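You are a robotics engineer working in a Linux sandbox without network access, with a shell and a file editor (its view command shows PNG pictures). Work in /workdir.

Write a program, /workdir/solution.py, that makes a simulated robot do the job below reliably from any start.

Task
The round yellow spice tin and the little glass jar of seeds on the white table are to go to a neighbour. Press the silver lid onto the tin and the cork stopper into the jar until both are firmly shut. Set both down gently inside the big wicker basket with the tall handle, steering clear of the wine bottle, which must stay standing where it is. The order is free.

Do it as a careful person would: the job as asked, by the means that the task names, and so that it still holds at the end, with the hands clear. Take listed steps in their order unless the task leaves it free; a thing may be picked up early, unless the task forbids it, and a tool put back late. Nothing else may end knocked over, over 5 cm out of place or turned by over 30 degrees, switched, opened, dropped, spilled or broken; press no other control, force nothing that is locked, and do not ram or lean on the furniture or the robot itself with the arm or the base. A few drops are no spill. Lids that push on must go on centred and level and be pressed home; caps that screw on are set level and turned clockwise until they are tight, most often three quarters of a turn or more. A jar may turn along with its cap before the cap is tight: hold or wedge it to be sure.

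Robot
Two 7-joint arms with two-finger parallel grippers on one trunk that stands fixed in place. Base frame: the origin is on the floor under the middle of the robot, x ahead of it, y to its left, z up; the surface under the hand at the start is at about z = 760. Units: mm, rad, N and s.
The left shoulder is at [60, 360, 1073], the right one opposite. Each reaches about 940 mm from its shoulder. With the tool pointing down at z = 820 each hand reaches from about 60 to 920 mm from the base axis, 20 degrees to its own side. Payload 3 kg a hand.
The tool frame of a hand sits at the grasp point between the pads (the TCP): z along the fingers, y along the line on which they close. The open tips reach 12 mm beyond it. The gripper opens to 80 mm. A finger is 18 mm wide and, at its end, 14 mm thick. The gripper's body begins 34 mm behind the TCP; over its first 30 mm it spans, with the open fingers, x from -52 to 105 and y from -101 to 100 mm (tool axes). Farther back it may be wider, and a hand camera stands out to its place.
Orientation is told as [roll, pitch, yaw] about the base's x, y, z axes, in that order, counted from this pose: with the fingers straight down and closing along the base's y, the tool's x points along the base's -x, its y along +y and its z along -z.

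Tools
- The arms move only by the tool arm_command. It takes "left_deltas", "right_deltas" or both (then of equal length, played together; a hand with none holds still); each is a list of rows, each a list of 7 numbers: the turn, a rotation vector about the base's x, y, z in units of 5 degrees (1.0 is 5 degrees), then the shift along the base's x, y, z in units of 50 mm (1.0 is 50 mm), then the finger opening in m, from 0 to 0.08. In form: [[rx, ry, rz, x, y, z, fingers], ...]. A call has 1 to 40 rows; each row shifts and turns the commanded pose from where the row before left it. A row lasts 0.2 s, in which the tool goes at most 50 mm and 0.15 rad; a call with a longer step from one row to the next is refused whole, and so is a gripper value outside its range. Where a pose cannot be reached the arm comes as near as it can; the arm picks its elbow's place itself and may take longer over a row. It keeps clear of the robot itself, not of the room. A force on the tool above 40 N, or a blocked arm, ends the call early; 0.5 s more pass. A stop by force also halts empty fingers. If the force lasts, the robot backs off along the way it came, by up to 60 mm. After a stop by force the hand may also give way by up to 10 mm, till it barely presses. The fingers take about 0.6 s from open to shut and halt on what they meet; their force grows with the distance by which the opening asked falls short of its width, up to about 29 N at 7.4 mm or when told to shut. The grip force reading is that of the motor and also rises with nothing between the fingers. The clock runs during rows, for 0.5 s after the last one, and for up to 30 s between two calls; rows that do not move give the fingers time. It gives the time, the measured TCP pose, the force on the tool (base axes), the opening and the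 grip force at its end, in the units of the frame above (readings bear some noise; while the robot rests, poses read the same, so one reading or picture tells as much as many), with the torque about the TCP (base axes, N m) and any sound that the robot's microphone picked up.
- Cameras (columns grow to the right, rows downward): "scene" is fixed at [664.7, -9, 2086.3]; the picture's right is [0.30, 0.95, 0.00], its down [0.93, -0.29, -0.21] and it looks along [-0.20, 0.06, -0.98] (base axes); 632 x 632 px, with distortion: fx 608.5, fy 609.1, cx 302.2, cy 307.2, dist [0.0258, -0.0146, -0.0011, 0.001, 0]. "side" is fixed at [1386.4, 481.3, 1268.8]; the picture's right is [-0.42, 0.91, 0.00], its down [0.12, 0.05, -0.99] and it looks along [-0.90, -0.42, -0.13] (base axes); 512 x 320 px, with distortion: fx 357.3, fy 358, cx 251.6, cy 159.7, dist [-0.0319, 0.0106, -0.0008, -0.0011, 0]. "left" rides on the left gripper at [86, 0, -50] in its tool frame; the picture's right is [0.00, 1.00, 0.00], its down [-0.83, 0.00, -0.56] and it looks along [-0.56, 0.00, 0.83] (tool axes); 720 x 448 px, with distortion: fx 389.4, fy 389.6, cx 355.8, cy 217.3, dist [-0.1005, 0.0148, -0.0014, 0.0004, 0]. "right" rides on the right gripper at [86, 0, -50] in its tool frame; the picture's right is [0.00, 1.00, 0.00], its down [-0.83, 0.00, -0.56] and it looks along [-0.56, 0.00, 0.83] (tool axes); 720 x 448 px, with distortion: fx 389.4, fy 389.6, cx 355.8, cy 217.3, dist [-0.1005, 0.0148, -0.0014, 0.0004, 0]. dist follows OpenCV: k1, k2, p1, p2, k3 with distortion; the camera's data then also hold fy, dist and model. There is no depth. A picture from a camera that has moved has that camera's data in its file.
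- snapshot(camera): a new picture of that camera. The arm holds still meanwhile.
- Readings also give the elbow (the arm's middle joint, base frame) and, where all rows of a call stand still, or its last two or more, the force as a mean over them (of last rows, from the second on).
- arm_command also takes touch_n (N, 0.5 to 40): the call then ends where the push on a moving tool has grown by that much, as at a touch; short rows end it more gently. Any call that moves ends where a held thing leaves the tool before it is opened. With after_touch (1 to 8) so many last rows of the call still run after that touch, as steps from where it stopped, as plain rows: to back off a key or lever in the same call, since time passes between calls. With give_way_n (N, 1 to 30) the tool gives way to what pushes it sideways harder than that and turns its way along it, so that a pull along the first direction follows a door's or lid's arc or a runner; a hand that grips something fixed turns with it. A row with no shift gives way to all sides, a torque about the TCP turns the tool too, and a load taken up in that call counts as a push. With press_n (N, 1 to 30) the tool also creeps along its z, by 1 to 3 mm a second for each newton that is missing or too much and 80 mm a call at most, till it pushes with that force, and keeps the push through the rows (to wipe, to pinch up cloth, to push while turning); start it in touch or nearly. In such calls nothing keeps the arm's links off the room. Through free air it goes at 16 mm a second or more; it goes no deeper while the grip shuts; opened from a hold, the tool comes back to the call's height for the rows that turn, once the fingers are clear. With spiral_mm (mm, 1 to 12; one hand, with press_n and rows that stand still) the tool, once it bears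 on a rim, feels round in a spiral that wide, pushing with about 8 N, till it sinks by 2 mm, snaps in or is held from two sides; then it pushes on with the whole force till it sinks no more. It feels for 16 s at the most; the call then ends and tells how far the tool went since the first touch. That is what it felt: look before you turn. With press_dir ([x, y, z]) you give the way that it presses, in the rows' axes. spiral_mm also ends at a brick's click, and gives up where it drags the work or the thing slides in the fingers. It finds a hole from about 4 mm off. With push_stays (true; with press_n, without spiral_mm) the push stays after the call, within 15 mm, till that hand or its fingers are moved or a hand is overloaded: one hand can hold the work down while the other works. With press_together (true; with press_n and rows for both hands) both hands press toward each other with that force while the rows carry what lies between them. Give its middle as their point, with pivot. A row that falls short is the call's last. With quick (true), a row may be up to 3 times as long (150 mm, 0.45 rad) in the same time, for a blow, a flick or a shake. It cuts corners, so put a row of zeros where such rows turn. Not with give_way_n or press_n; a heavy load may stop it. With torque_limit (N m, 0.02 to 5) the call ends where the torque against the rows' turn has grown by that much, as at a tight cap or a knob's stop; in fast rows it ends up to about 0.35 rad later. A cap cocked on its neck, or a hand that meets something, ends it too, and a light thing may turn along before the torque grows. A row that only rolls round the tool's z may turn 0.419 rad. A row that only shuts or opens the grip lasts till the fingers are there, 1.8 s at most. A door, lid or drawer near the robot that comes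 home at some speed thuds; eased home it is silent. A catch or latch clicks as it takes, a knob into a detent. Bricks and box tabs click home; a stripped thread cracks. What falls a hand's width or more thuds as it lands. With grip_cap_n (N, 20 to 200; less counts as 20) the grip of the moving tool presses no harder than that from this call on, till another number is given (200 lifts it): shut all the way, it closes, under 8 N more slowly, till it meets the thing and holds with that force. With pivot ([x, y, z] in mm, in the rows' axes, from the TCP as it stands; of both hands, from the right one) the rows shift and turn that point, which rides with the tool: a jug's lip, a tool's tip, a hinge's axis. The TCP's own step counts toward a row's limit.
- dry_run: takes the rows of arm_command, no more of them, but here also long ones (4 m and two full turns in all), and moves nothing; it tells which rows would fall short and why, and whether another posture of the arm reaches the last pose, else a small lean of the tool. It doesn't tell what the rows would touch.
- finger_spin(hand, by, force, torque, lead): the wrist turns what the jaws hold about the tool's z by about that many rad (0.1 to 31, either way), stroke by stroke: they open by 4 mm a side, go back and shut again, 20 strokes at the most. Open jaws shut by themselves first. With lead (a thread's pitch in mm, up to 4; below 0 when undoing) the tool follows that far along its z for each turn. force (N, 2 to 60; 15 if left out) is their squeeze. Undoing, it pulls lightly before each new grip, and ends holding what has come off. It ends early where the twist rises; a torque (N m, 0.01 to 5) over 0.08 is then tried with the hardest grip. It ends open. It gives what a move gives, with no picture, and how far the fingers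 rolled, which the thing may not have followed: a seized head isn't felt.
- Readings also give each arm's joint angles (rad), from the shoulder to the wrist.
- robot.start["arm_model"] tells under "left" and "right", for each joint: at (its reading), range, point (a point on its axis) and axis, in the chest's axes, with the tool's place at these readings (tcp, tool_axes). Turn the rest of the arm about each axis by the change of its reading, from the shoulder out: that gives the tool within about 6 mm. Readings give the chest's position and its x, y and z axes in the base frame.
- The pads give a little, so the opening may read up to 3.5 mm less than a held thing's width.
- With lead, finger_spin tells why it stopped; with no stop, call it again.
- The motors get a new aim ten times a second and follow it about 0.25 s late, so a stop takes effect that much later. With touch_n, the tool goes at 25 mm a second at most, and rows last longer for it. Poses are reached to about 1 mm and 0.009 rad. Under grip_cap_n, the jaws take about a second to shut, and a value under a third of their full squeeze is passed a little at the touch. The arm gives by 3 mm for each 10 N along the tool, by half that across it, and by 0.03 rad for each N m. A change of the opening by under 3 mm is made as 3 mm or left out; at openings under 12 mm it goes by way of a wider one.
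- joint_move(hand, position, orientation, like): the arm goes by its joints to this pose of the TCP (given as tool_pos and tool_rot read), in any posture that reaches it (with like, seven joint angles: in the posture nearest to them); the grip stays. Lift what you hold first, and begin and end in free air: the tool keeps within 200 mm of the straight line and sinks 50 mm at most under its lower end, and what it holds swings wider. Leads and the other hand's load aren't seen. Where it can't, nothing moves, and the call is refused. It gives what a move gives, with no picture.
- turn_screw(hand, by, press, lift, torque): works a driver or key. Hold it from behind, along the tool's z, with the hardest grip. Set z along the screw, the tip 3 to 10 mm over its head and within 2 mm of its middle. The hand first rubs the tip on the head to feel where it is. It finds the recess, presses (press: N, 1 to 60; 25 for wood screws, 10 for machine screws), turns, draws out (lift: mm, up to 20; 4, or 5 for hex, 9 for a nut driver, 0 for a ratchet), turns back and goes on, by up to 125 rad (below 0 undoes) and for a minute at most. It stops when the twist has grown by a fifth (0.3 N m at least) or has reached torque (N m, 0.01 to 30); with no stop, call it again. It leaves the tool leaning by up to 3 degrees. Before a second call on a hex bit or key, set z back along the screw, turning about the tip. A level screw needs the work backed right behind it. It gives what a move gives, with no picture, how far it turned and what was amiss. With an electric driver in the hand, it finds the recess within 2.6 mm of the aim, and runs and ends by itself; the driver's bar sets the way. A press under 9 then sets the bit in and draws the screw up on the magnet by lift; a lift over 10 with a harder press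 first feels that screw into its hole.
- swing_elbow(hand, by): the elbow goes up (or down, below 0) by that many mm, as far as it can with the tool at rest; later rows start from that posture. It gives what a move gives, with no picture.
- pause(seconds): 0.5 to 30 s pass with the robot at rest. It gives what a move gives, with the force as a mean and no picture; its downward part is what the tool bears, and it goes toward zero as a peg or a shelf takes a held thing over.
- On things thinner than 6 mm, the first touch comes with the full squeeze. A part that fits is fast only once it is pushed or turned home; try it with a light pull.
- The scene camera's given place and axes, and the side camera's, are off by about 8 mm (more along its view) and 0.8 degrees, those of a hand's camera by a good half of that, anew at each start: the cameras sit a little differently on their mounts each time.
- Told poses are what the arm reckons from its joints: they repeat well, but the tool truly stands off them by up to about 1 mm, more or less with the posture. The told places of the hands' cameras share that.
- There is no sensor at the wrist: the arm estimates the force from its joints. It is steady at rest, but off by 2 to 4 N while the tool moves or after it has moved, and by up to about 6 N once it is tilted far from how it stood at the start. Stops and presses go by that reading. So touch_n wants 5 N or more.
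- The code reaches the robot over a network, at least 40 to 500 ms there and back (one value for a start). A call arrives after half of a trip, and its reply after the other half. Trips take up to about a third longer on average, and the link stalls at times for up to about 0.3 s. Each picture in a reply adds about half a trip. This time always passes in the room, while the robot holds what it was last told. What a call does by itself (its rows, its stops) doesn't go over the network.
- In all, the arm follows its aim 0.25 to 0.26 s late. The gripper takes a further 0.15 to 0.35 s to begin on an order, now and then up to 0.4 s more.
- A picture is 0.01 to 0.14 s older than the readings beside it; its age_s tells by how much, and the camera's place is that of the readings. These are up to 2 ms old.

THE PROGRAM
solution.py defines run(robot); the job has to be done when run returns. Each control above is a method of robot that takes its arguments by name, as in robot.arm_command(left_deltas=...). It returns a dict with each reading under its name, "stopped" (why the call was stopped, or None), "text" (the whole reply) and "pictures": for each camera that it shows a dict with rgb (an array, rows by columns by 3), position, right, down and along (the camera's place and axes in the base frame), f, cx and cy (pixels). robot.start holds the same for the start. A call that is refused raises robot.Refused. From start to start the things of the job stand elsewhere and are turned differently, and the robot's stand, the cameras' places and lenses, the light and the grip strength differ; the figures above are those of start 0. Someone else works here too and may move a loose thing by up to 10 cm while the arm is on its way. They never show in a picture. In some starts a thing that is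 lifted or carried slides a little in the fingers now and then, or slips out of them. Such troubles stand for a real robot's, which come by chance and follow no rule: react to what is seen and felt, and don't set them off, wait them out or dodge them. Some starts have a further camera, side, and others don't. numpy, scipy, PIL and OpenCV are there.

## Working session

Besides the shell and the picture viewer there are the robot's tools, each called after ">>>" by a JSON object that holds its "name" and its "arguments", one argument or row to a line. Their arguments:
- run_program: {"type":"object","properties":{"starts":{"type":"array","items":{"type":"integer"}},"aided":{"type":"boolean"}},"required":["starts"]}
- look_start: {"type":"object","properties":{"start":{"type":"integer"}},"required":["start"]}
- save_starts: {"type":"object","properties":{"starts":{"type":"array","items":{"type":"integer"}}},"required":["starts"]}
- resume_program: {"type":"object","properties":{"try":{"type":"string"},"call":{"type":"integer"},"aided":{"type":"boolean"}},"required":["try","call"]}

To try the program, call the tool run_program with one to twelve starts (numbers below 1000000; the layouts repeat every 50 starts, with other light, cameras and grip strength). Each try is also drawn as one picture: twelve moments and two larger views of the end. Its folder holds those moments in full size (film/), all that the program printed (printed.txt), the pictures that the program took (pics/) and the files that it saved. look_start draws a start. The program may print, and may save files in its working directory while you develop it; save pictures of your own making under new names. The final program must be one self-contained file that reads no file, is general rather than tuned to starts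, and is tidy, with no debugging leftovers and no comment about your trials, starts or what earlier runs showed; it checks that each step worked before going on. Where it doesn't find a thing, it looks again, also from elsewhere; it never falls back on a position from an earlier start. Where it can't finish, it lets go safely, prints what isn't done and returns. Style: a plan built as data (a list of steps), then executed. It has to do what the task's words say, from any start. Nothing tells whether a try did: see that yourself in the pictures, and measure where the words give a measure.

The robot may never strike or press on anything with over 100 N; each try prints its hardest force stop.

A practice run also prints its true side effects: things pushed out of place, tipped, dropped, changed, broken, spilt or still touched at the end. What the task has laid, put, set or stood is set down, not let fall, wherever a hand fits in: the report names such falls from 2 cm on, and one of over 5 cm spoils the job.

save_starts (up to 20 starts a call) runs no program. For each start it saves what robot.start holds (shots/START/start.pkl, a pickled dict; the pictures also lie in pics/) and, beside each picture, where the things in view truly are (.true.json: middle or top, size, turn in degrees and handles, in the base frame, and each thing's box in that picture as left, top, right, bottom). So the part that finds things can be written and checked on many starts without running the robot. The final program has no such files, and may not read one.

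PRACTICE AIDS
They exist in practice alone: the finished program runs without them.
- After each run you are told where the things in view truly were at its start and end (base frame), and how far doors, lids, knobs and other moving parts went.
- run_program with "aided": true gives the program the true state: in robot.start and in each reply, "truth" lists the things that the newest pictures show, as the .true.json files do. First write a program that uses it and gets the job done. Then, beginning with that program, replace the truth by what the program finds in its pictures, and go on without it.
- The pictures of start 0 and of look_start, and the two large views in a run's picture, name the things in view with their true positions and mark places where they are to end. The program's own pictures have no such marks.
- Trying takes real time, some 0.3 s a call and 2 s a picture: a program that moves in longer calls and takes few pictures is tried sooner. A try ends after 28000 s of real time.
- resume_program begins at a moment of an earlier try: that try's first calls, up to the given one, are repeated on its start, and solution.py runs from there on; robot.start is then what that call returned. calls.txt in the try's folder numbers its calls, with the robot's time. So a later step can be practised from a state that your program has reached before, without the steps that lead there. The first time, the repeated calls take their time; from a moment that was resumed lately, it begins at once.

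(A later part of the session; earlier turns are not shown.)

```bash
cd /workdir; grep "DIV\|JM\|STAGED\|REFUSED" runs/031_start115/trace.txt | grep -v "def " | cut -c1-220; cat /tmp/s6.txt | cut -c1-330
```

```text
   JM [-0.86, -0.56, -0.0, 2.08, -0.0, 1.62, -0.86]
   JM [-0.93, -0.47, 0.0, 2.01, 0.0, 1.6, -0.93]
   DIV 0.04 r room 363 end 363/363 fk 1.3 from [-0.85, -0.56, -0.01, 2.08, -0.0, 1.62, -0.86] pred [-0.43, -0.09, 0.49, 2.14, 0.05, 1.09, -1.01] real [-0.38, -0.09, 0.44, 2.14, 0.04, 1.08, -1.01]
   DIV 0.01 r room 158 end 158/159 fk 1.4 from [-0.38, -0.09, 0.44, 2.14, 0.04, 1.08, -1.01] pred [-0.19, 0.39, 0.51, 1.7, -0.0, 1.33, 0.66] real [-0.2, 0.39, 0.52, 1.71, -0.0, 1.32, 0.66]
   DIV 0.02 r room 140 end 152/152 fk 0.9 from [-0.2, 0.39, 0.52, 1.71, -0.0, 1.32, 0.66] pred [-0.11, 0.33, 0.38, 1.99, 0.23, 0.73, 1.82] real [-0.13, 0.34, 0.39, 1.99, 0.23, 0.72, 1.82]
   DIV 0.06 r room 152 end 228/228 fk 1.8 from [-0.13, 0.34, 0.39, 1.99, 0.23, 0.72, 1.82] pred [0.23, 0.35, 0.79, 1.1, -0.25, 1.78, -0.11] real [0.28, 0.34, 0.73, 1.1, -0.24, 1.78, -0.12]
     DIV 0.03 r room 145 end 262/261 fk 1.0 from [0.27, 0.34, 0.73, 1.1, -0.23, 1.78, -0.12] pred [-0.19, 0.26, 0.41, 2.38, -0.21, 0.53, -0.66] real [-0.22, 0.27, 0.44, 2.37, -0.22, 0.53, -0.65]
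   DIV 0.01 r room 143 end 143/142 fk 0.7 from [-0.22, 0.26, 0.44, 2.38, -0.22, 0.53, -0.66] pred [-0.05, 0.78, 0.3, 1.47, -0.26, 0.93, -0.38] real [-0.04, 0.78, 0.28, 1.46, -0.25, 0.93, -0.38]
     DIV 0.01 r room 143 end 189/188 fk 1.6 from [-0.04, 0.79, 0.28, 1.47, -0.24, 0.92, -0.39] pred [-0.09, 0.55, 0.3, 1.9, -0.23, 0.73, -0.35] real [-0.08, 0.55, 0.29, 1.89, -0.22, 0.74, -0.36]
   DIV 0.01 r room 114 end 114/115 fk 1.1 from [-0.08, 0.55, 0.28, 1.9, -0.22, 0.73, -0.36] pred [0.09, 0.41, 0.35, 2.11, -0.23, 0.66, -0.1] real [0.1, 0.41, 0.35, 2.11, -0.22, 0.66, -0.11]
       DIV 0.01 r room 113 end 113/114 fk 2.8 from [0.1, 0.42, 0.34, 2.12, -0.23, 0.64, -0.1] pred [0.02, 0.76, 0.2, 1.46, -0.17, 0.95, -0.08] real [0.02, 0.76, 0.2, 1.46, -0.16, 0.95, -0.08]
       DIV 0.01 r room 113 end 233/234 fk 1.8 from [0.03, 0.75, 0.19, 1.46, -0.16, 0.95, -0.08] pred [-0.14, 0.36, 0.36, 2.17, -0.21, 0.65, -0.68] real [-0.13, 0.36, 0.35, 2.17, -0.21, 0.64, -0.68]
     DIV 0.04 r room 160 end 378/378 fk 1.1 from [-0.16, 0.36, 0.38, 2.17, -0.22, 0.64, -0.67] pred [-0.24, -0.21, 0.41, 1.88, 0.08, 1.46, -0.89] real [-0.2, -0.21, 0.38, 1.88, 0.08, 1.46, -0.88]
     JM [-0.86, -0.56, -0.0, 2.08, -0.0, 1.62, -0.86]
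     DIV 0.05 l room 73 end 73/79 fk 1.1 from [-0.93, -0.47, 0.0, 2.01, 0.0, 1.61, -0.93] pred [0.39, 1.17, 0.78, 0.96, -0.63, 1.12, -0.75] real [0.41, 1.15, 0.73, 0.97, -0.59, 1.11, -0.76]
   DIV 0.02 l room 76 end 276/277 fk 1.0 from [0.4, 1.16, 0.75, 0.97, -0.61, 1.11, -0.75] pred [0.01, 0.31, 0.96, 1.43, -0.23, 1.37, -0.19] real [0.02, 0.31, 0.94, 1.43, -0.22, 1.36, -0.2]
   JM [0.76, -0.25, 0.0, 1.96, 0.14, 1.34, -1.0]
   JM [0.74, 0.0, 0.02, 1.4, 0.0, 1.74, -1.01]
   JM [0.04, 0.0, 0.72, 1.4, 0.0, 1.74, -1.01]
   JMOFF 0.6829999999999999 [0.723, -0.002, 0.04, 1.401, -0.003, 1.738, -1.014]
   JM [-0.66, 0.0, 1.42, 1.4, 0.0, 1.74, -1.01]
   JMOFF 1.383 [0.723, 0.0, 0.04, 1.4, -0.003, 1.74, -1.014]
   JM [-1.36, 0.0, 2.12, 1.4, 0.0, 1.74, -1.01]
   JMOFF 2.083 [0.723, 0.0, 0.04, 1.4, -0.003, 1.738, -1.014]
   JM [0.72, -0.3, 0.04, 1.4, -0.0, 1.74, -1.01]
   !! STAGED FLIP [0.71, -0.3, 0.05, 1.4, 0.0, 1.74, -1.02]
0 6 ok  t134 cpu22 carries 4 high 17 room 17  SHOVE tin r22 r17 SLIDE jar |  
2 6 FAIL t132 cpu20 carries 4 high 12 room 19  SHOVE tin DROP tin h52 z0 r26 SLIDE jar | the right arm finds no clear way to its goal / the tin has left the fingers / the right arm finds no clear way to its goal / the right arm finds no clear way to its goal / the right arm finds no clear way to its goal / the right arm finds no
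4 6 ok  t137 cpu27 carries 4 high 20 room 14  SHOVE tin r25 SLIDE tin r15 |  
6 6 ok  t147 cpu39 carries 4 high 19 room 14  SHOVE jar r17 l13 SLIDE jar |  
8 6 FAIL t100 cpu60 carries 3 high 8 room 28  SHOVE tin r26 SLIDE jar | the right arm finds no clear way to its goal / the tin has fallen where no hand fits in / the tin has fallen where no hand fits in / the tin has fallen where no hand fits in / the tin has fallen where no hand fits in / the tin has fallen where no hand fits i
10 6 ok  t253 cpu37 carries 9 high 22 room 16  SHOVE jar DROP lid h85 z-1 DROP lid h52 z1 SLIDE lid DROP lid h94 z1 r25 r17 | the lid has left the fingers / the lid did not snap home / the lid has left the fingers / the lid is no longer over the tin / the lid has left the fingers 
12 6 ok  t163 cpu47 carries 5 high 18 room 14  SHOVE jar l25 l14 SLIDE jar |  
14 6 FAIL t112 cpu24 carries 3 high 11 room 26  SHOVE tin r25 | the right arm finds no clear way to its goal / the right arm finds no clear way to its goal / the right arm finds no clear way to its goal / the right arm finds no clear way to its goal / the right arm finds no clear way to its goal / the right arm finds no clear wa
16 6 FAIL t270 cpu310 carries 8 high 14 room 10 (149, 'right', array([ 610., -340.,  774.])) SHOVE tin DROP cork h36 z-1 l14 l21 l18 l21 l21 l20 l22 l21 l20 l21 l21 | the cork has left the fingers / the cork did not snap home / the cork did not snap home / the right arm finds no clear way to its goal / the right arm finds no cle
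18 6 ok  t129 cpu20 carries 4 high 15 room 20  SHOVE jar r28 SLIDE tin r20 |  
20 6 ok  t134 cpu21 carries 4 high 17 room 16  SHOVE tin r25 SLIDE tin r16 |  
22 6 ok  t300 cpu63 carries 10 high 12 room 14  SHOVE tin DROP cork h95 z-1 DROP cork h36 z1 r28 SLIDE tin r20 | the right arm finds no clear way to its goal / the cork has left the fingers / the cork did not snap home / the cork did not snap home / the cork has left the fingers 
24 6 ok  t158 cpu24 carries 5 high 15 room 20  SLIDE cork r28 SHOVE jar SLIDE tin r19 | the cork is no longer over the jar 
26 6 ok  t134 cpu20 carries 4 high 15 room 17  SHOVE jar r26 r18 |  
28 6 ok  t191 cpu65 carries 6 high 20 room 14  SHOVE jar r19 r15 DROP jar h36 z0 SLIDE jar r15 | the jar has left the fingers 
30 6 ok  t460 cpu99 carries 15 high 20 room 10 (316, 'right', array([645., -95., 774.])) SHOVE jar DROP lid h94 z-1 DROP cork h95 z-1 SLIDE cork SLIDE cork l25 l14 | the lid has left the fingers / the lid did not snap home / the lid did not snap home / the cork has left the fingers / the cork did not snap home / the cork is no l
32 6 ok  t233 cpu55 carries 8 high 15 room 14  SHOVE jar r24 DROP tin h95 z-1 ENDS SLIDE tin r19 r15 | the tin has left the fingers 
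34 6 ok  t252 cpu59 carries 8 high 24 room 18  SHOVE tin SLIDE cork l21 l17 DROP jar h52 z0 l19 SLIDE jar | the cork is no longer over the jar / the jar has left the fingers 
36 6 ok  t217 cpu37 carries 7 high 16 room 16  SHOVE jar r24 r17 DROP jar h150 z0 r16 | the jar has left the fingers 
38 6 ok  t137 cpu19 carries 4 high 18 room 21  SHOVE tin r27 SLIDE tin r21 |  
1 6 ok  t302 cpu44 carries 10 high 18 room 10 (171, 'right', array([ 715., -340.,  774.])) SHOVE tin SLIDE lid DROP cork h95 z-1 r27 r20 SLIDE jar | the lid is no longer over the tin / the cork has left the fingers / the cork did not snap home / the cork did not snap home 
3 6 ok  t168 cpu44 carries 5 high 19 room 10 (156, 'right', array([446., 303., 808.])) SHOVE jar SLIDE cork r17 r13 | the cork is no longer over the jar 
5 6 ok  t193 cpu46 carries 6 high 22 room 14  SHOVE jar r24 SLIDE tin l14 | the right arm finds no clear way to its goal 
7 6 ok  t135 cpu19 carries 4 high 15 room 22  SHOVE tin r27 r22 |  
9 6 ok  t204 cpu33 carries 7 high 19 room 19  SHOVE jar DROP lid h94 z-1 DROP lid h95 z1 r25 r19 | the lid has left the fingers / the lid did not snap home / the lid has left the fingers 
11 6 ok  t137 cpu18 carries 4 high 19 room 23  SHOVE tin r28 r24 |  
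13 6 ok  t219 cpu45 carries 7 high 19 room 14  SHOVE jar DROP lid h94 z1 SLIDE lid SLIDE cork l13 r17 | the lid has left the fingers / the lid is no longer over the tin / the cork is no longer over the jar 
15 6 ok  t195 cpu46 carries 6 high 25 room 18  SHOVE jar DROP cork h95 z1 l22 l18 | the cork has left the fingers 
17 6 ok  t144 cpu41 carries 4 high 23 room 16  SHOVE jar l24 l15 |  
19 6 ok  t331 cpu76 carries 10 high 33 room 10 (174, 'right', array([ 750., -340.,  774.])) SHOVE tin SLIDE cork DROP cork h95 z-1 r24 l21 | the cork is no longer over the jar / the cork has left the fingers / the cork did not snap home / the cork did not snap home 
21 6 ok  t312 cpu77 carries 10 high 28 room 14  DROP lid h52 z-1 SHOVE tin DROP cork h52 z1 l23 SLIDE tin l16 SLIDE jar | the lid has left the fingers / the lid did not snap home / the lid did not snap home / the cork has left the fingers 
23 6 ok  t249 cpu90 carries 6 high 20 room 19  l18 SHOVE tin l25 DROP tin h172 z0 l24 r19 | the fingers did not close on the tin / the tin has left the fingers 
25 6 ok  t184 cpu48 carries 5 high 24 room 18  SHOVE tin l25 l18 |  
27 6 ok  t153 cpu28 carries 4 high 27 room 13  SHOVE tin r28 SLIDE tin l19 |  
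29 6 ok  t204 cpu64 carries 6 high 22 room 18  SHOVE tin SLIDE cork l25 l17 SLIDE jar | the cork is no longer over the jar 
31 6 ok  t148 cpu47 carries 4 high 21 room 13  SHOVE tin l17 l16 |  
33 6 ok  t136 cpu20 carries 4 high 14 room 17  SHOVE jar r26 SLIDE tin r18 |  
35 6 ok  t134 cpu19 carries 4 high 15 room 21  SHOVE tin r26 r21 SLIDE jar |  
37 6 ok  t191 cpu50 carries 6 high 19 room 14  SLIDE lid SHOVE tin SLIDE cork r18 r14 | the lid is no longer over the tin / the cork is no longer over the jar 
39 6 ok  t147 cpu41 carries 4 high 14 room 15  SHOVE tin l13 r17 SLIDE jar |  
```

```bash
cd /workdir && ls && wc -l src/*.py && cat /tmp/s7.txt 2>/dev/null | tail -50
```

```text
__pycache__
build.sh
data.py
dev.py
ed.py
ev.py
ex1.py
ex2.py
ex3.py
ex4.py
ex5.py
fake.py
fake_eyes.py
ff.sh
lib0.py
lk.py
mont.py
old
ov1.py
ov2.py
ov3.py
pics
pm.py
rr.sh
runs
shots
solution.py
src
start0
t_b3.py
t_b4.py
t_be.py
t_be2.py
t_bk.py
t_bk2.py
t_bs.py
t_col.py
t_cv.py
t_e2.py
t_e3.py
t_e4.py
t_ey.py
t_f1.py
t_f2.py
t_fe.py
t_fit.py
t_gh.py
t_gs.py
t_ik.py
t_in.py
t_in2.py
t_in3.py
t_j.py
t_ly.py
t_m.py
t_pl.py
t_rec.py
t_se.py
t_sh.py
t_st.py
t_wk.py
tab.py
trace.txt
v
weak.py
   114 src/00_head.py
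   114 src/10_world.py
   132 src/20_kin.py
   351 src/30_arm.py
   206 src/40_view.py
   207 src/50_eyes.py
   432 src/60_job.py
   186 src/aided_job.py
    23 src/collect.py
    92 src/harness.py
    34 src/stage.py
    14 src/stage2.py
    12 src/stage3.py
  1917 total
```

```bash
cd /workdir && cat src/00_head.py src/10_world.py src/20_kin.py
```

```text
"""Shut the spice tin and the seed jar and set both down in the tall-handled basket.

Lengths are in mm, angles in rad, forces in N; places are in the robot's base frame.
A hand's pose is (x, y, z, yaw, tilt), the tilt being about the line on which the fingers close.
A tone is (lightness, redness, yellowness) on a log scale, counted from the white of the table.
"""
import copy
import itertools
from dataclasses import dataclass

import cv2
import numpy as np
from scipy import ndimage
from scipy.spatial.transform import Rotation

TABLE = 760.0
SAFE_HEIGHT = TABLE + 470  # from here up a hand and its load are clear of handle and bottle
UP = np.array([0.0, 0.0, 1.0])
FINGERS_DOWN = np.diag([-1.0, 1.0, -1.0])
CAMERA_PLACE = np.array([86.0, 0.0, -50.0])
CAMERA_ALONG = np.array([-0.56, 0.0, 0.83])
YAWS = np.radians(np.arange(0, 360, 20))


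@dataclass(frozen=True)
class Thing:
    """Something on the table, with the range of its tone."""
    name: str
    radius: float
    height: float
    least_tone: tuple = ()
    most_tone: tuple = ()

    def oddness(self, tone):
        """How far a tone lies outside that range."""
        return np.sum(((tone - np.clip(tone, self.least_tone, self.most_tone)) / [0.2, 0.06, 0.08]) ** 2)


TIN = Thing("tin", 24.0, 44.0, (-1.3, 0.09, 0.25), (0.0, 0.22, 0.9))
JAR = Thing("jar", 21.0, 45.0, (-1.3, 0.06, 0.18), (0.0, 0.14, 0.38))
LID = Thing("lid", 25.0, 12.0, (-1.1, -0.1, -0.1), (0.3, 0.06, 0.1))
CORK = Thing("cork", 16.0, 13.0, (-1.3, 0.18, 0.26), (-0.1, 0.26, 0.37))
BOTTLE = Thing("bottle", 37.0, 302.0, (-2.5, -0.12, -0.08), (-0.9, 0.06, 0.14))
BASKET = Thing("basket", 200.0, 160.0)
PIECES = (TIN, JAR, LID, CORK)
THINGS = (*PIECES, BOTTLE, BASKET)
CAP_OF = {TIN: LID, JAR: CORK}

BOTTLE_SHOULDER, BOTTLE_NECK = 225.0, 16.0
BASKET_FOOT, BASKET_RIM = np.array([156.0, 121.0]), np.array([193.0, 153.0])  # half axes of the wall
BASKET_FLOOR, RIM_RADIUS = 13.0, 8.0
HANDLE_ROOT, HANDLE_ARCH, HANDLE_RADIUS = 130.0, np.array([160.0, 220.0]), 9.5

CAP_GRIP, POT_GRIP = 16.0, 37.0  # how high above its foot a piece is taken
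WIDEST = 80.0  # of the fingers' opening
APPROACH, RELEASE = 24.0, 15.0  # how much wider than a piece the fingers open to take it and to let it go
HOVER = 85.0  # how far above its grip a hand stops to look
SAG = 22.0  # how far a pot can slide down and still be in the fingers


class Trouble(Exception):
    """A step did not go as it should."""


class NoWay(Trouble):
    """An arm finds no clear way to where it is wanted."""


def unit(v):
    return v / np.linalg.norm(v, axis=-1, keepdims=True)


def turn(rotvec):
    return Rotation.from_rotvec(rotvec).as_matrix()


def wrap(angle):
    return (angle + np.pi) % (2 * np.pi) - np.pi


def heading(v):
    return np.arctan2(v[1], v[0])


def spot(xy, height):
    """The point at a height over a place on the table."""
    return np.array([xy[0], xy[1], TABLE + height])


def grid(xs, ys, z=0.0):
    return np.stack(np.meshgrid(xs, ys, z), -1)[:, :, 0]


def axes_of(pose):
    """The tool's axes for one pose or many."""
    return Rotation.from_euler("ZY", np.asarray(pose)[..., 3:5]).as_matrix() @ FINGERS_DOWN


def raised(pose, by):
    return np.asarray(pose) + [0, 0, by, 0, 0]


def backed(pose, by):
    """Poses raised, and drawn back the way the hand leans."""
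    return raised(pose, by) - by * axes_of(pose)[..., 2] @ np.eye(3, 5) * [1, 1, 0, 0, 0]


def tilted(poses, tilt):
    return np.c_[poses[:, :4], np.full(len(poses), tilt)]


def travel(shift):
    """The length of a change of pose, turns counted in."""
    return np.linalg.norm(shift * [1, 1, 1, 150, 250], axis=-1)


# ---------------------------------------------------------------- what stands on the table

def oval_distance(x, y, a, b):
    """Signed distance from an ellipse with the half axes a and b."""
    level = np.sqrt((x / a) ** 2 + (y / b) ** 2)
    slope = np.sqrt((x / a ** 2) ** 2 + (y / b ** 2) ** 2) + 1e-9
    return np.where(level > 0.2, level * (level - 1) / slope, -0.8 * np.minimum(a, b))


def post_distance(points, xy, radius, top):
    """Distance from an upright cylinder that ends at the height top."""
    aside = np.sqrt((points[..., 0] - xy[0]) ** 2 + (points[..., 1] - xy[1]) ** 2) - radius
    above = points[..., 2] - top
    return np.sqrt(np.maximum(aside, 0) ** 2 + np.maximum(above, 0) ** 2) + np.minimum(np.maximum(aside, above), 0)


def basket_distance(u, v, z):
    """Distance from the basket's wall and handle, for points given along, across and above it."""
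    share = np.clip(z / BASKET.height, 0, 1)
    a, b = (foot + (rim - foot) * share for foot, rim in zip(BASKET_FOOT, BASKET_RIM))
    half_thickness = RIM_RADIUS - 3 * (1 - share)
    wall = np.sqrt(oval_distance(u, v, a, b) ** 2 + np.maximum(z - BASKET.height, 0) ** 2) - half_thickness
    arch = oval_distance(v, np.maximum(z - HANDLE_ROOT, 0), *HANDLE_ARCH)
    handle = np.sqrt(u ** 2 + arch ** 2 + np.minimum(z - HANDLE_ROOT, 0) ** 2) - HANDLE_RADIUS
    return np.minimum(wall, handle)


def lathe(*rings):
    """Points on a convex body of (radius or half axes, height) rings."""
    round_ = np.linspace(0, 2 * np.pi, 48, endpoint=False)
    circle = np.c_[np.cos(round_), np.sin(round_)]
    return np.vstack([np.c_[circle * radius, np.full(48, height)] for radius, height in rings])


def drum(radius, height, bevel):
    return lathe((radius - bevel, 0), (radius, bevel), (radius, height - bevel), (radius - bevel, height))


BALL = lathe((0.6, -0.8), (1, -0.2), (1, 0.2), (0.6, 0.8))[::4]
# What the cameras see of each thing, as convex parts.
SHAPES = {TIN: [drum(23.2, 43.5, 1)], JAR: [drum(20.1, 45, 1.2)],
          LID: [drum(24.3, 11, 0.8)], CORK: [drum(15.4, 13.3, 1.9)],
          BOTTLE: [lathe((36, 0), (36, 185), (28, 210), (15, 228)), lathe((14.5, 225), (14.5, BOTTLE.height))],
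          BASKET: [lathe((BASKET_FOOT + 1, 0), (BASKET_RIM + 10, BASKET.height - 1))]}


class World:
    """Where things are, as last seen or set down."""

    def __init__(self):
        self.foot = {}  # thing -> the middle of its underside
        self.frame = dict.fromkeys(THINGS, np.eye(3))  # thing -> its axes, z leading from there to its top
        self.shut = set()
        self.tumbled = set()  # pieces that may have come to rest any way up

    def parts(self, thing):
        return (thing, CAP_OF[thing]) if thing in self.shut else (thing,)

    def height(self, thing):
        return sum(part.height for part in self.parts(thing))

    def shape(self, thing):
        return [cloud + UP * thing.height * i for i, part in enumerate(self.parts(thing)) for cloud in SHAPES[part]]

    def middle(self, thing):
        return self.foot[thing] + self.frame[thing][:, 2] * self.height(thing) / 2

    def upright(self, thing):
        return self.frame[thing][2, 2] > 0.9

    def lying(self, thing):
        return abs(self.frame[thing][2, 2]) < 0.9

    def girth(self, piece):
        """The most that the fingers may have to span to take a piece as it rests."""
        return np.hypot(2 * piece.radius, self.height(piece) if piece in self.shut and self.lying(piece) else 0)

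    def rest(self, thing, xy, frame, floor=0.0):
        """Where the foot of a thing is when it rests in that frame with its middle over a place."""
        points = (np.vstack(self.shape(thing)) - UP * self.height(thing) / 2) @ frame.T
        return spot(xy, floor - points[:, 2].min()) - frame[:, 2] * self.height(thing) / 2

    def from_basket(self, points):
        """The points' coordinates along, across and above the basket."""
        return np.moveaxis((points - self.foot[BASKET]) @ self.frame[BASKET], -1, 0)

    def handle(self):
        """Convex bodies round the basket's handle."""
        angles = np.linspace(0.2, np.pi - 0.2, 14)
        arch = np.c_[0 * angles, HANDLE_ARCH[0] * np.cos(angles), HANDLE_ROOT + HANDLE_ARCH[1] * np.sin(angles)]
        knots = self.foot[BASKET] + arch[:, None] @ self.frame[BASKET].T + (HANDLE_RADIUS + 1) * BALL
        return np.concatenate([knots[:-1], knots[1:]], 1)

    def in_basket(self, points, margin=0.0):
        return BASKET in self.foot and oval_distance(*self.from_basket(points)[:2], *BASKET_FOOT) < margin

    def distance(self, points, skip=()):
        """How far the points are from everything but the pieces to skip."""
        near = basket_distance(*self.from_basket(points)) if BASKET in self.foot else np.full(points.shape[:-1], 999.0)
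        if BOTTLE in self.foot:
            for radius, height in ((BOTTLE.radius, BOTTLE_SHOULDER), (BOTTLE_NECK, BOTTLE.height)):
                near = np.minimum(near, post_distance(points, self.foot[BOTTLE], radius, TABLE + height))
        low = points[..., 2] < TABLE + 170
        lows = points[low]
        for piece in PIECES:
            if piece in self.foot and piece not in skip:
                middle, radius, top = self.middle(piece), piece.radius, self.height(piece) / 2
                if self.lying(piece):
                    radius, top = np.hypot(radius, top), radius
                credit = 6.0 if self.in_basket(middle) else 10.0  # pieces are known more closely than the basket
                near[low] = np.minimum(near[low], post_distance(lows, middle, radius + 1, middle[2] + top) + credit)
        return near


# ---------------------------------------------------------------- arm model

def ball_row(a, b, radius, step):
    """Balls (x, y, z, radius) strung from a to b."""
    count = int(np.ceil(np.linalg.norm(np.subtract(b, a)) / step)) + 1
    return [[*p, radius] for p in np.linspace(a, b, count)]


def hand_balls():
    """Palm, camera and flange as balls in the tool frame."""
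    balls = []
    for x, z, radius in ((-9, -46, 12), (9, -46, 12), (0, -64, 22), (0, -84, 24)):
        balls += ball_row((x, radius - 103, z), (x, 103 - radius, z), radius, 1.1 * radius)
    for y in (-7, 7):
        balls += [[x, y, z, 12] for x, z in ((-41, -60), (-41, -80), (84, -50), (95, -57), (86, -66))]
    balls += ball_row((30, 0, -90), (70, 0, -68), 11, 14)
    balls += ball_row((0, 0, -112), (0, 0, -150), 46, 19)
    balls += ball_row((0, -50, -106), (0, -93, -106), 12, 15)
    balls += ball_row((0, 45, -126), (0, 66, -126), 28, 21)
    return np.array(balls)


def finger_balls(opening):
    balls = []
    for side in (-1, 1):
        y = side * min(opening, WIDEST) / 2
        balls += [[x, y + side * 7, z, 7] for x in (-3, 3) for z in (5, -5)]
        balls += [[0, y + side * 13, -17, 11], [0, y + side * 16, -28, 11]]
    return np.array(balls)


def piece_balls(radius, bottom, top):
    """Balls round an upright piece that reaches from one height to another."""
    return np.array([[(radius - 6) * np.cos(a), (radius - 6) * np.sin(a), z, 7.5]
                     for a in np.arange(8) * np.pi / 4 for z in np.linspace(bottom + 5, top - 5, 3)])


NO_BALLS = np.zeros((0, 4))
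HAND_BALLS = hand_balls()
# Wrist and forearm: x runs outward along the link, y along the wrist's bending axis.
WRIST_BALLS = np.array(ball_row((88, 0, 45), (88, 0, -36), 46, 21) + [[44, 0, 0, 50], [0, -5, 0, 50], [0, 19, 0, 49]])
FOREARM_BALLS = np.array(ball_row((0, -30, 0), (0, -81, 0), 52, 18) + ball_row((-45, -90, 0), (-165, -76, 0), 40, 25)
                         + ball_row((-215, -15, 0), (-384, 0, 0), 62, 45) + [[-384, 0, 82, 70]])


class Kinematics:
    """One arm's chain; all methods take a batch of joint vectors."""

    EASY_LOW = np.array([-2.3, -9, -1.7, 0.55, -9, 0.0, -9])
    EASY_HIGH = np.array([2.3, 9, 1.7, 2.86, 9, 9, 9])
    UNTWIST = np.array([1.0, 0, -1, 0, 0, 0, 0])  # the shoulder turning against the upper arm

    def __init__(self, model, chest, chest_axes, mirrored):
        self.flip = np.array([1.0, -1.0 if mirrored else 1.0, 1.0])
        to_base = np.array(chest_axes).T
        self.zero = np.array(model["at"])
        self.low, self.high = np.array(model["range"]).T
        self.points = np.array(model["point"]) @ to_base.T + chest
        self.axes = unit(np.array(model["axis"]) @ to_base.T)
        self.tcp = to_base @ model["tcp"] + chest
        self.tool = to_base @ np.array(model["tool_axes"]).T
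        wrist, bend = self.points[5], self.axes[5]
        along = self.axes[4] * np.sign(self.axes[4] @ (wrist - self.points[3]))
        out = unit(self.points[6] - wrist - self.tool[:, 2] * (self.tool[:, 2] @ (self.points[6] - wrist)))
        normal = np.cross(along, bend)
        normal *= np.sign(normal @ (self.points[3] - wrist))
        self.forearm = wrist + FOREARM_BALLS[:, :3] * self.flip @ np.array([along, bend, normal])
        self.wrist = wrist + WRIST_BALLS[:, :3] * self.flip @ np.array([out, bend, self.tool[:, 2]])
        self.shoulder = self.points[0, :2]
        self.skew = np.array([np.cross(np.eye(3), a) for a in self.axes])

    def chain(self, q):
        """The motion (rotation, shift) of every link away from the model's posture."""
        rot, shift, links = np.eye(3)[None], np.zeros((1, 3)), []
        for i, k in enumerate(self.skew):
            a = (q[:, i] - self.zero[i])[:, None, None]
            own = np.eye(3) + np.sin(a) * k + (1 - np.cos(a)) * (k @ k)
            shift = shift + (rot @ (self.points[i] - own @ self.points[i])[..., None])[..., 0]
            rot = rot @ own
            links.append((rot, shift))
        return links

    def balls(self, q, tool_balls):
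        """Centres and radii of the balls that cover forearm, wrist and the given tool parts."""
        links = self.chain(q)
        parts = ((4, self.forearm), (5, self.wrist), (6, self.tcp + tool_balls[:, :3] * self.flip @ self.tool.T))
        centres = [p @ links[i][0].transpose(0, 2, 1) + links[i][1][:, None] for i, p in parts]
        return np.concatenate(centres, 1), np.r_[FOREARM_BALLS[:, 3], WRIST_BALLS[:, 3], tool_balls[:, 3]]

    def follow(self, q, poses, rounds=2, lean=None):
        """Least-motion joints for the poses (with that lean of the elbow), and by how much (mm) they miss them."""
        wanted = axes_of(poses)
        for done in range(rounds + 1):
            links = self.chain(q)
            rot, shift = links[-1]
            tcp = rot @ self.tcp + shift
            twist = Rotation.from_matrix(wanted @ (rot @ self.tool).transpose(0, 2, 1)).as_rotvec()
            miss = np.c_[poses[:, :3] - tcp, 300 * twist]
            if done == rounds:
                return q, np.linalg.norm(miss, axis=1)
            axes = np.stack([r @ a for (r, _), a in zip(links, self.axes)], 1)
            points = np.stack([r @ p + s for (r, s), p in zip(links, self.points)], 1)
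            jac = np.concatenate([np.cross(axes, tcp[:, None] - points), 300 * axes], 2)
            if lean is not None:
                leaning = np.cross(axes, axes[:, 3:4])[..., 2:] * (np.arange(7) < 3)[:, None]
                jac, miss = np.concatenate([jac, 300 * leaning], 2), np.c_[miss, 300 * (lean - axes[:, 3, 2])]
            square = jac.transpose(0, 2, 1) @ jac + 100 * np.eye(miss.shape[1])
            step = (jac @ np.linalg.solve(square, miss[..., None]))[..., 0]
            step /= np.maximum(1, np.abs(step).max(1, keepdims=True) / 0.4)
            q = np.clip(q + step, self.low, self.high)

    def bearing(self, places):
        return np.arctan2(places[..., 1] - self.shoulder[1], places[..., 0] - self.shoulder[0])

    def at_ease(self, place):
        """The place in the same direction from the shoulder at an easy reach."""
        away = place[:2] - self.shoulder
        return self.shoulder + unit(away) * np.clip(np.linalg.norm(away), 430, 500)

    def posture(self, poses, lean):
        """Joints for the poses with the elbow up, leaning as asked."""
        bearing = self.bearing(poses)
        q = np.tile([0.0, 0.3, 0.0, 1.8, 0.0, 1.0, 0.0], (len(poses), 1))
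        q[:, 0] = -self.flip[1] * bearing
        q[:, 6] = wrap(self.flip[1] * (poses[:, 3] - bearing) + np.pi / 4) - np.pi / 4
        return self.follow(q, poses, 8, lean)[0]

    def slack(self, q):
        """How far the joints are from the ends of the range in which the arm moves as modelled."""
        return np.minimum(q - np.maximum(self.low, self.EASY_LOW), np.minimum(self.high, self.EASY_HIGH) - q).min(1)
```

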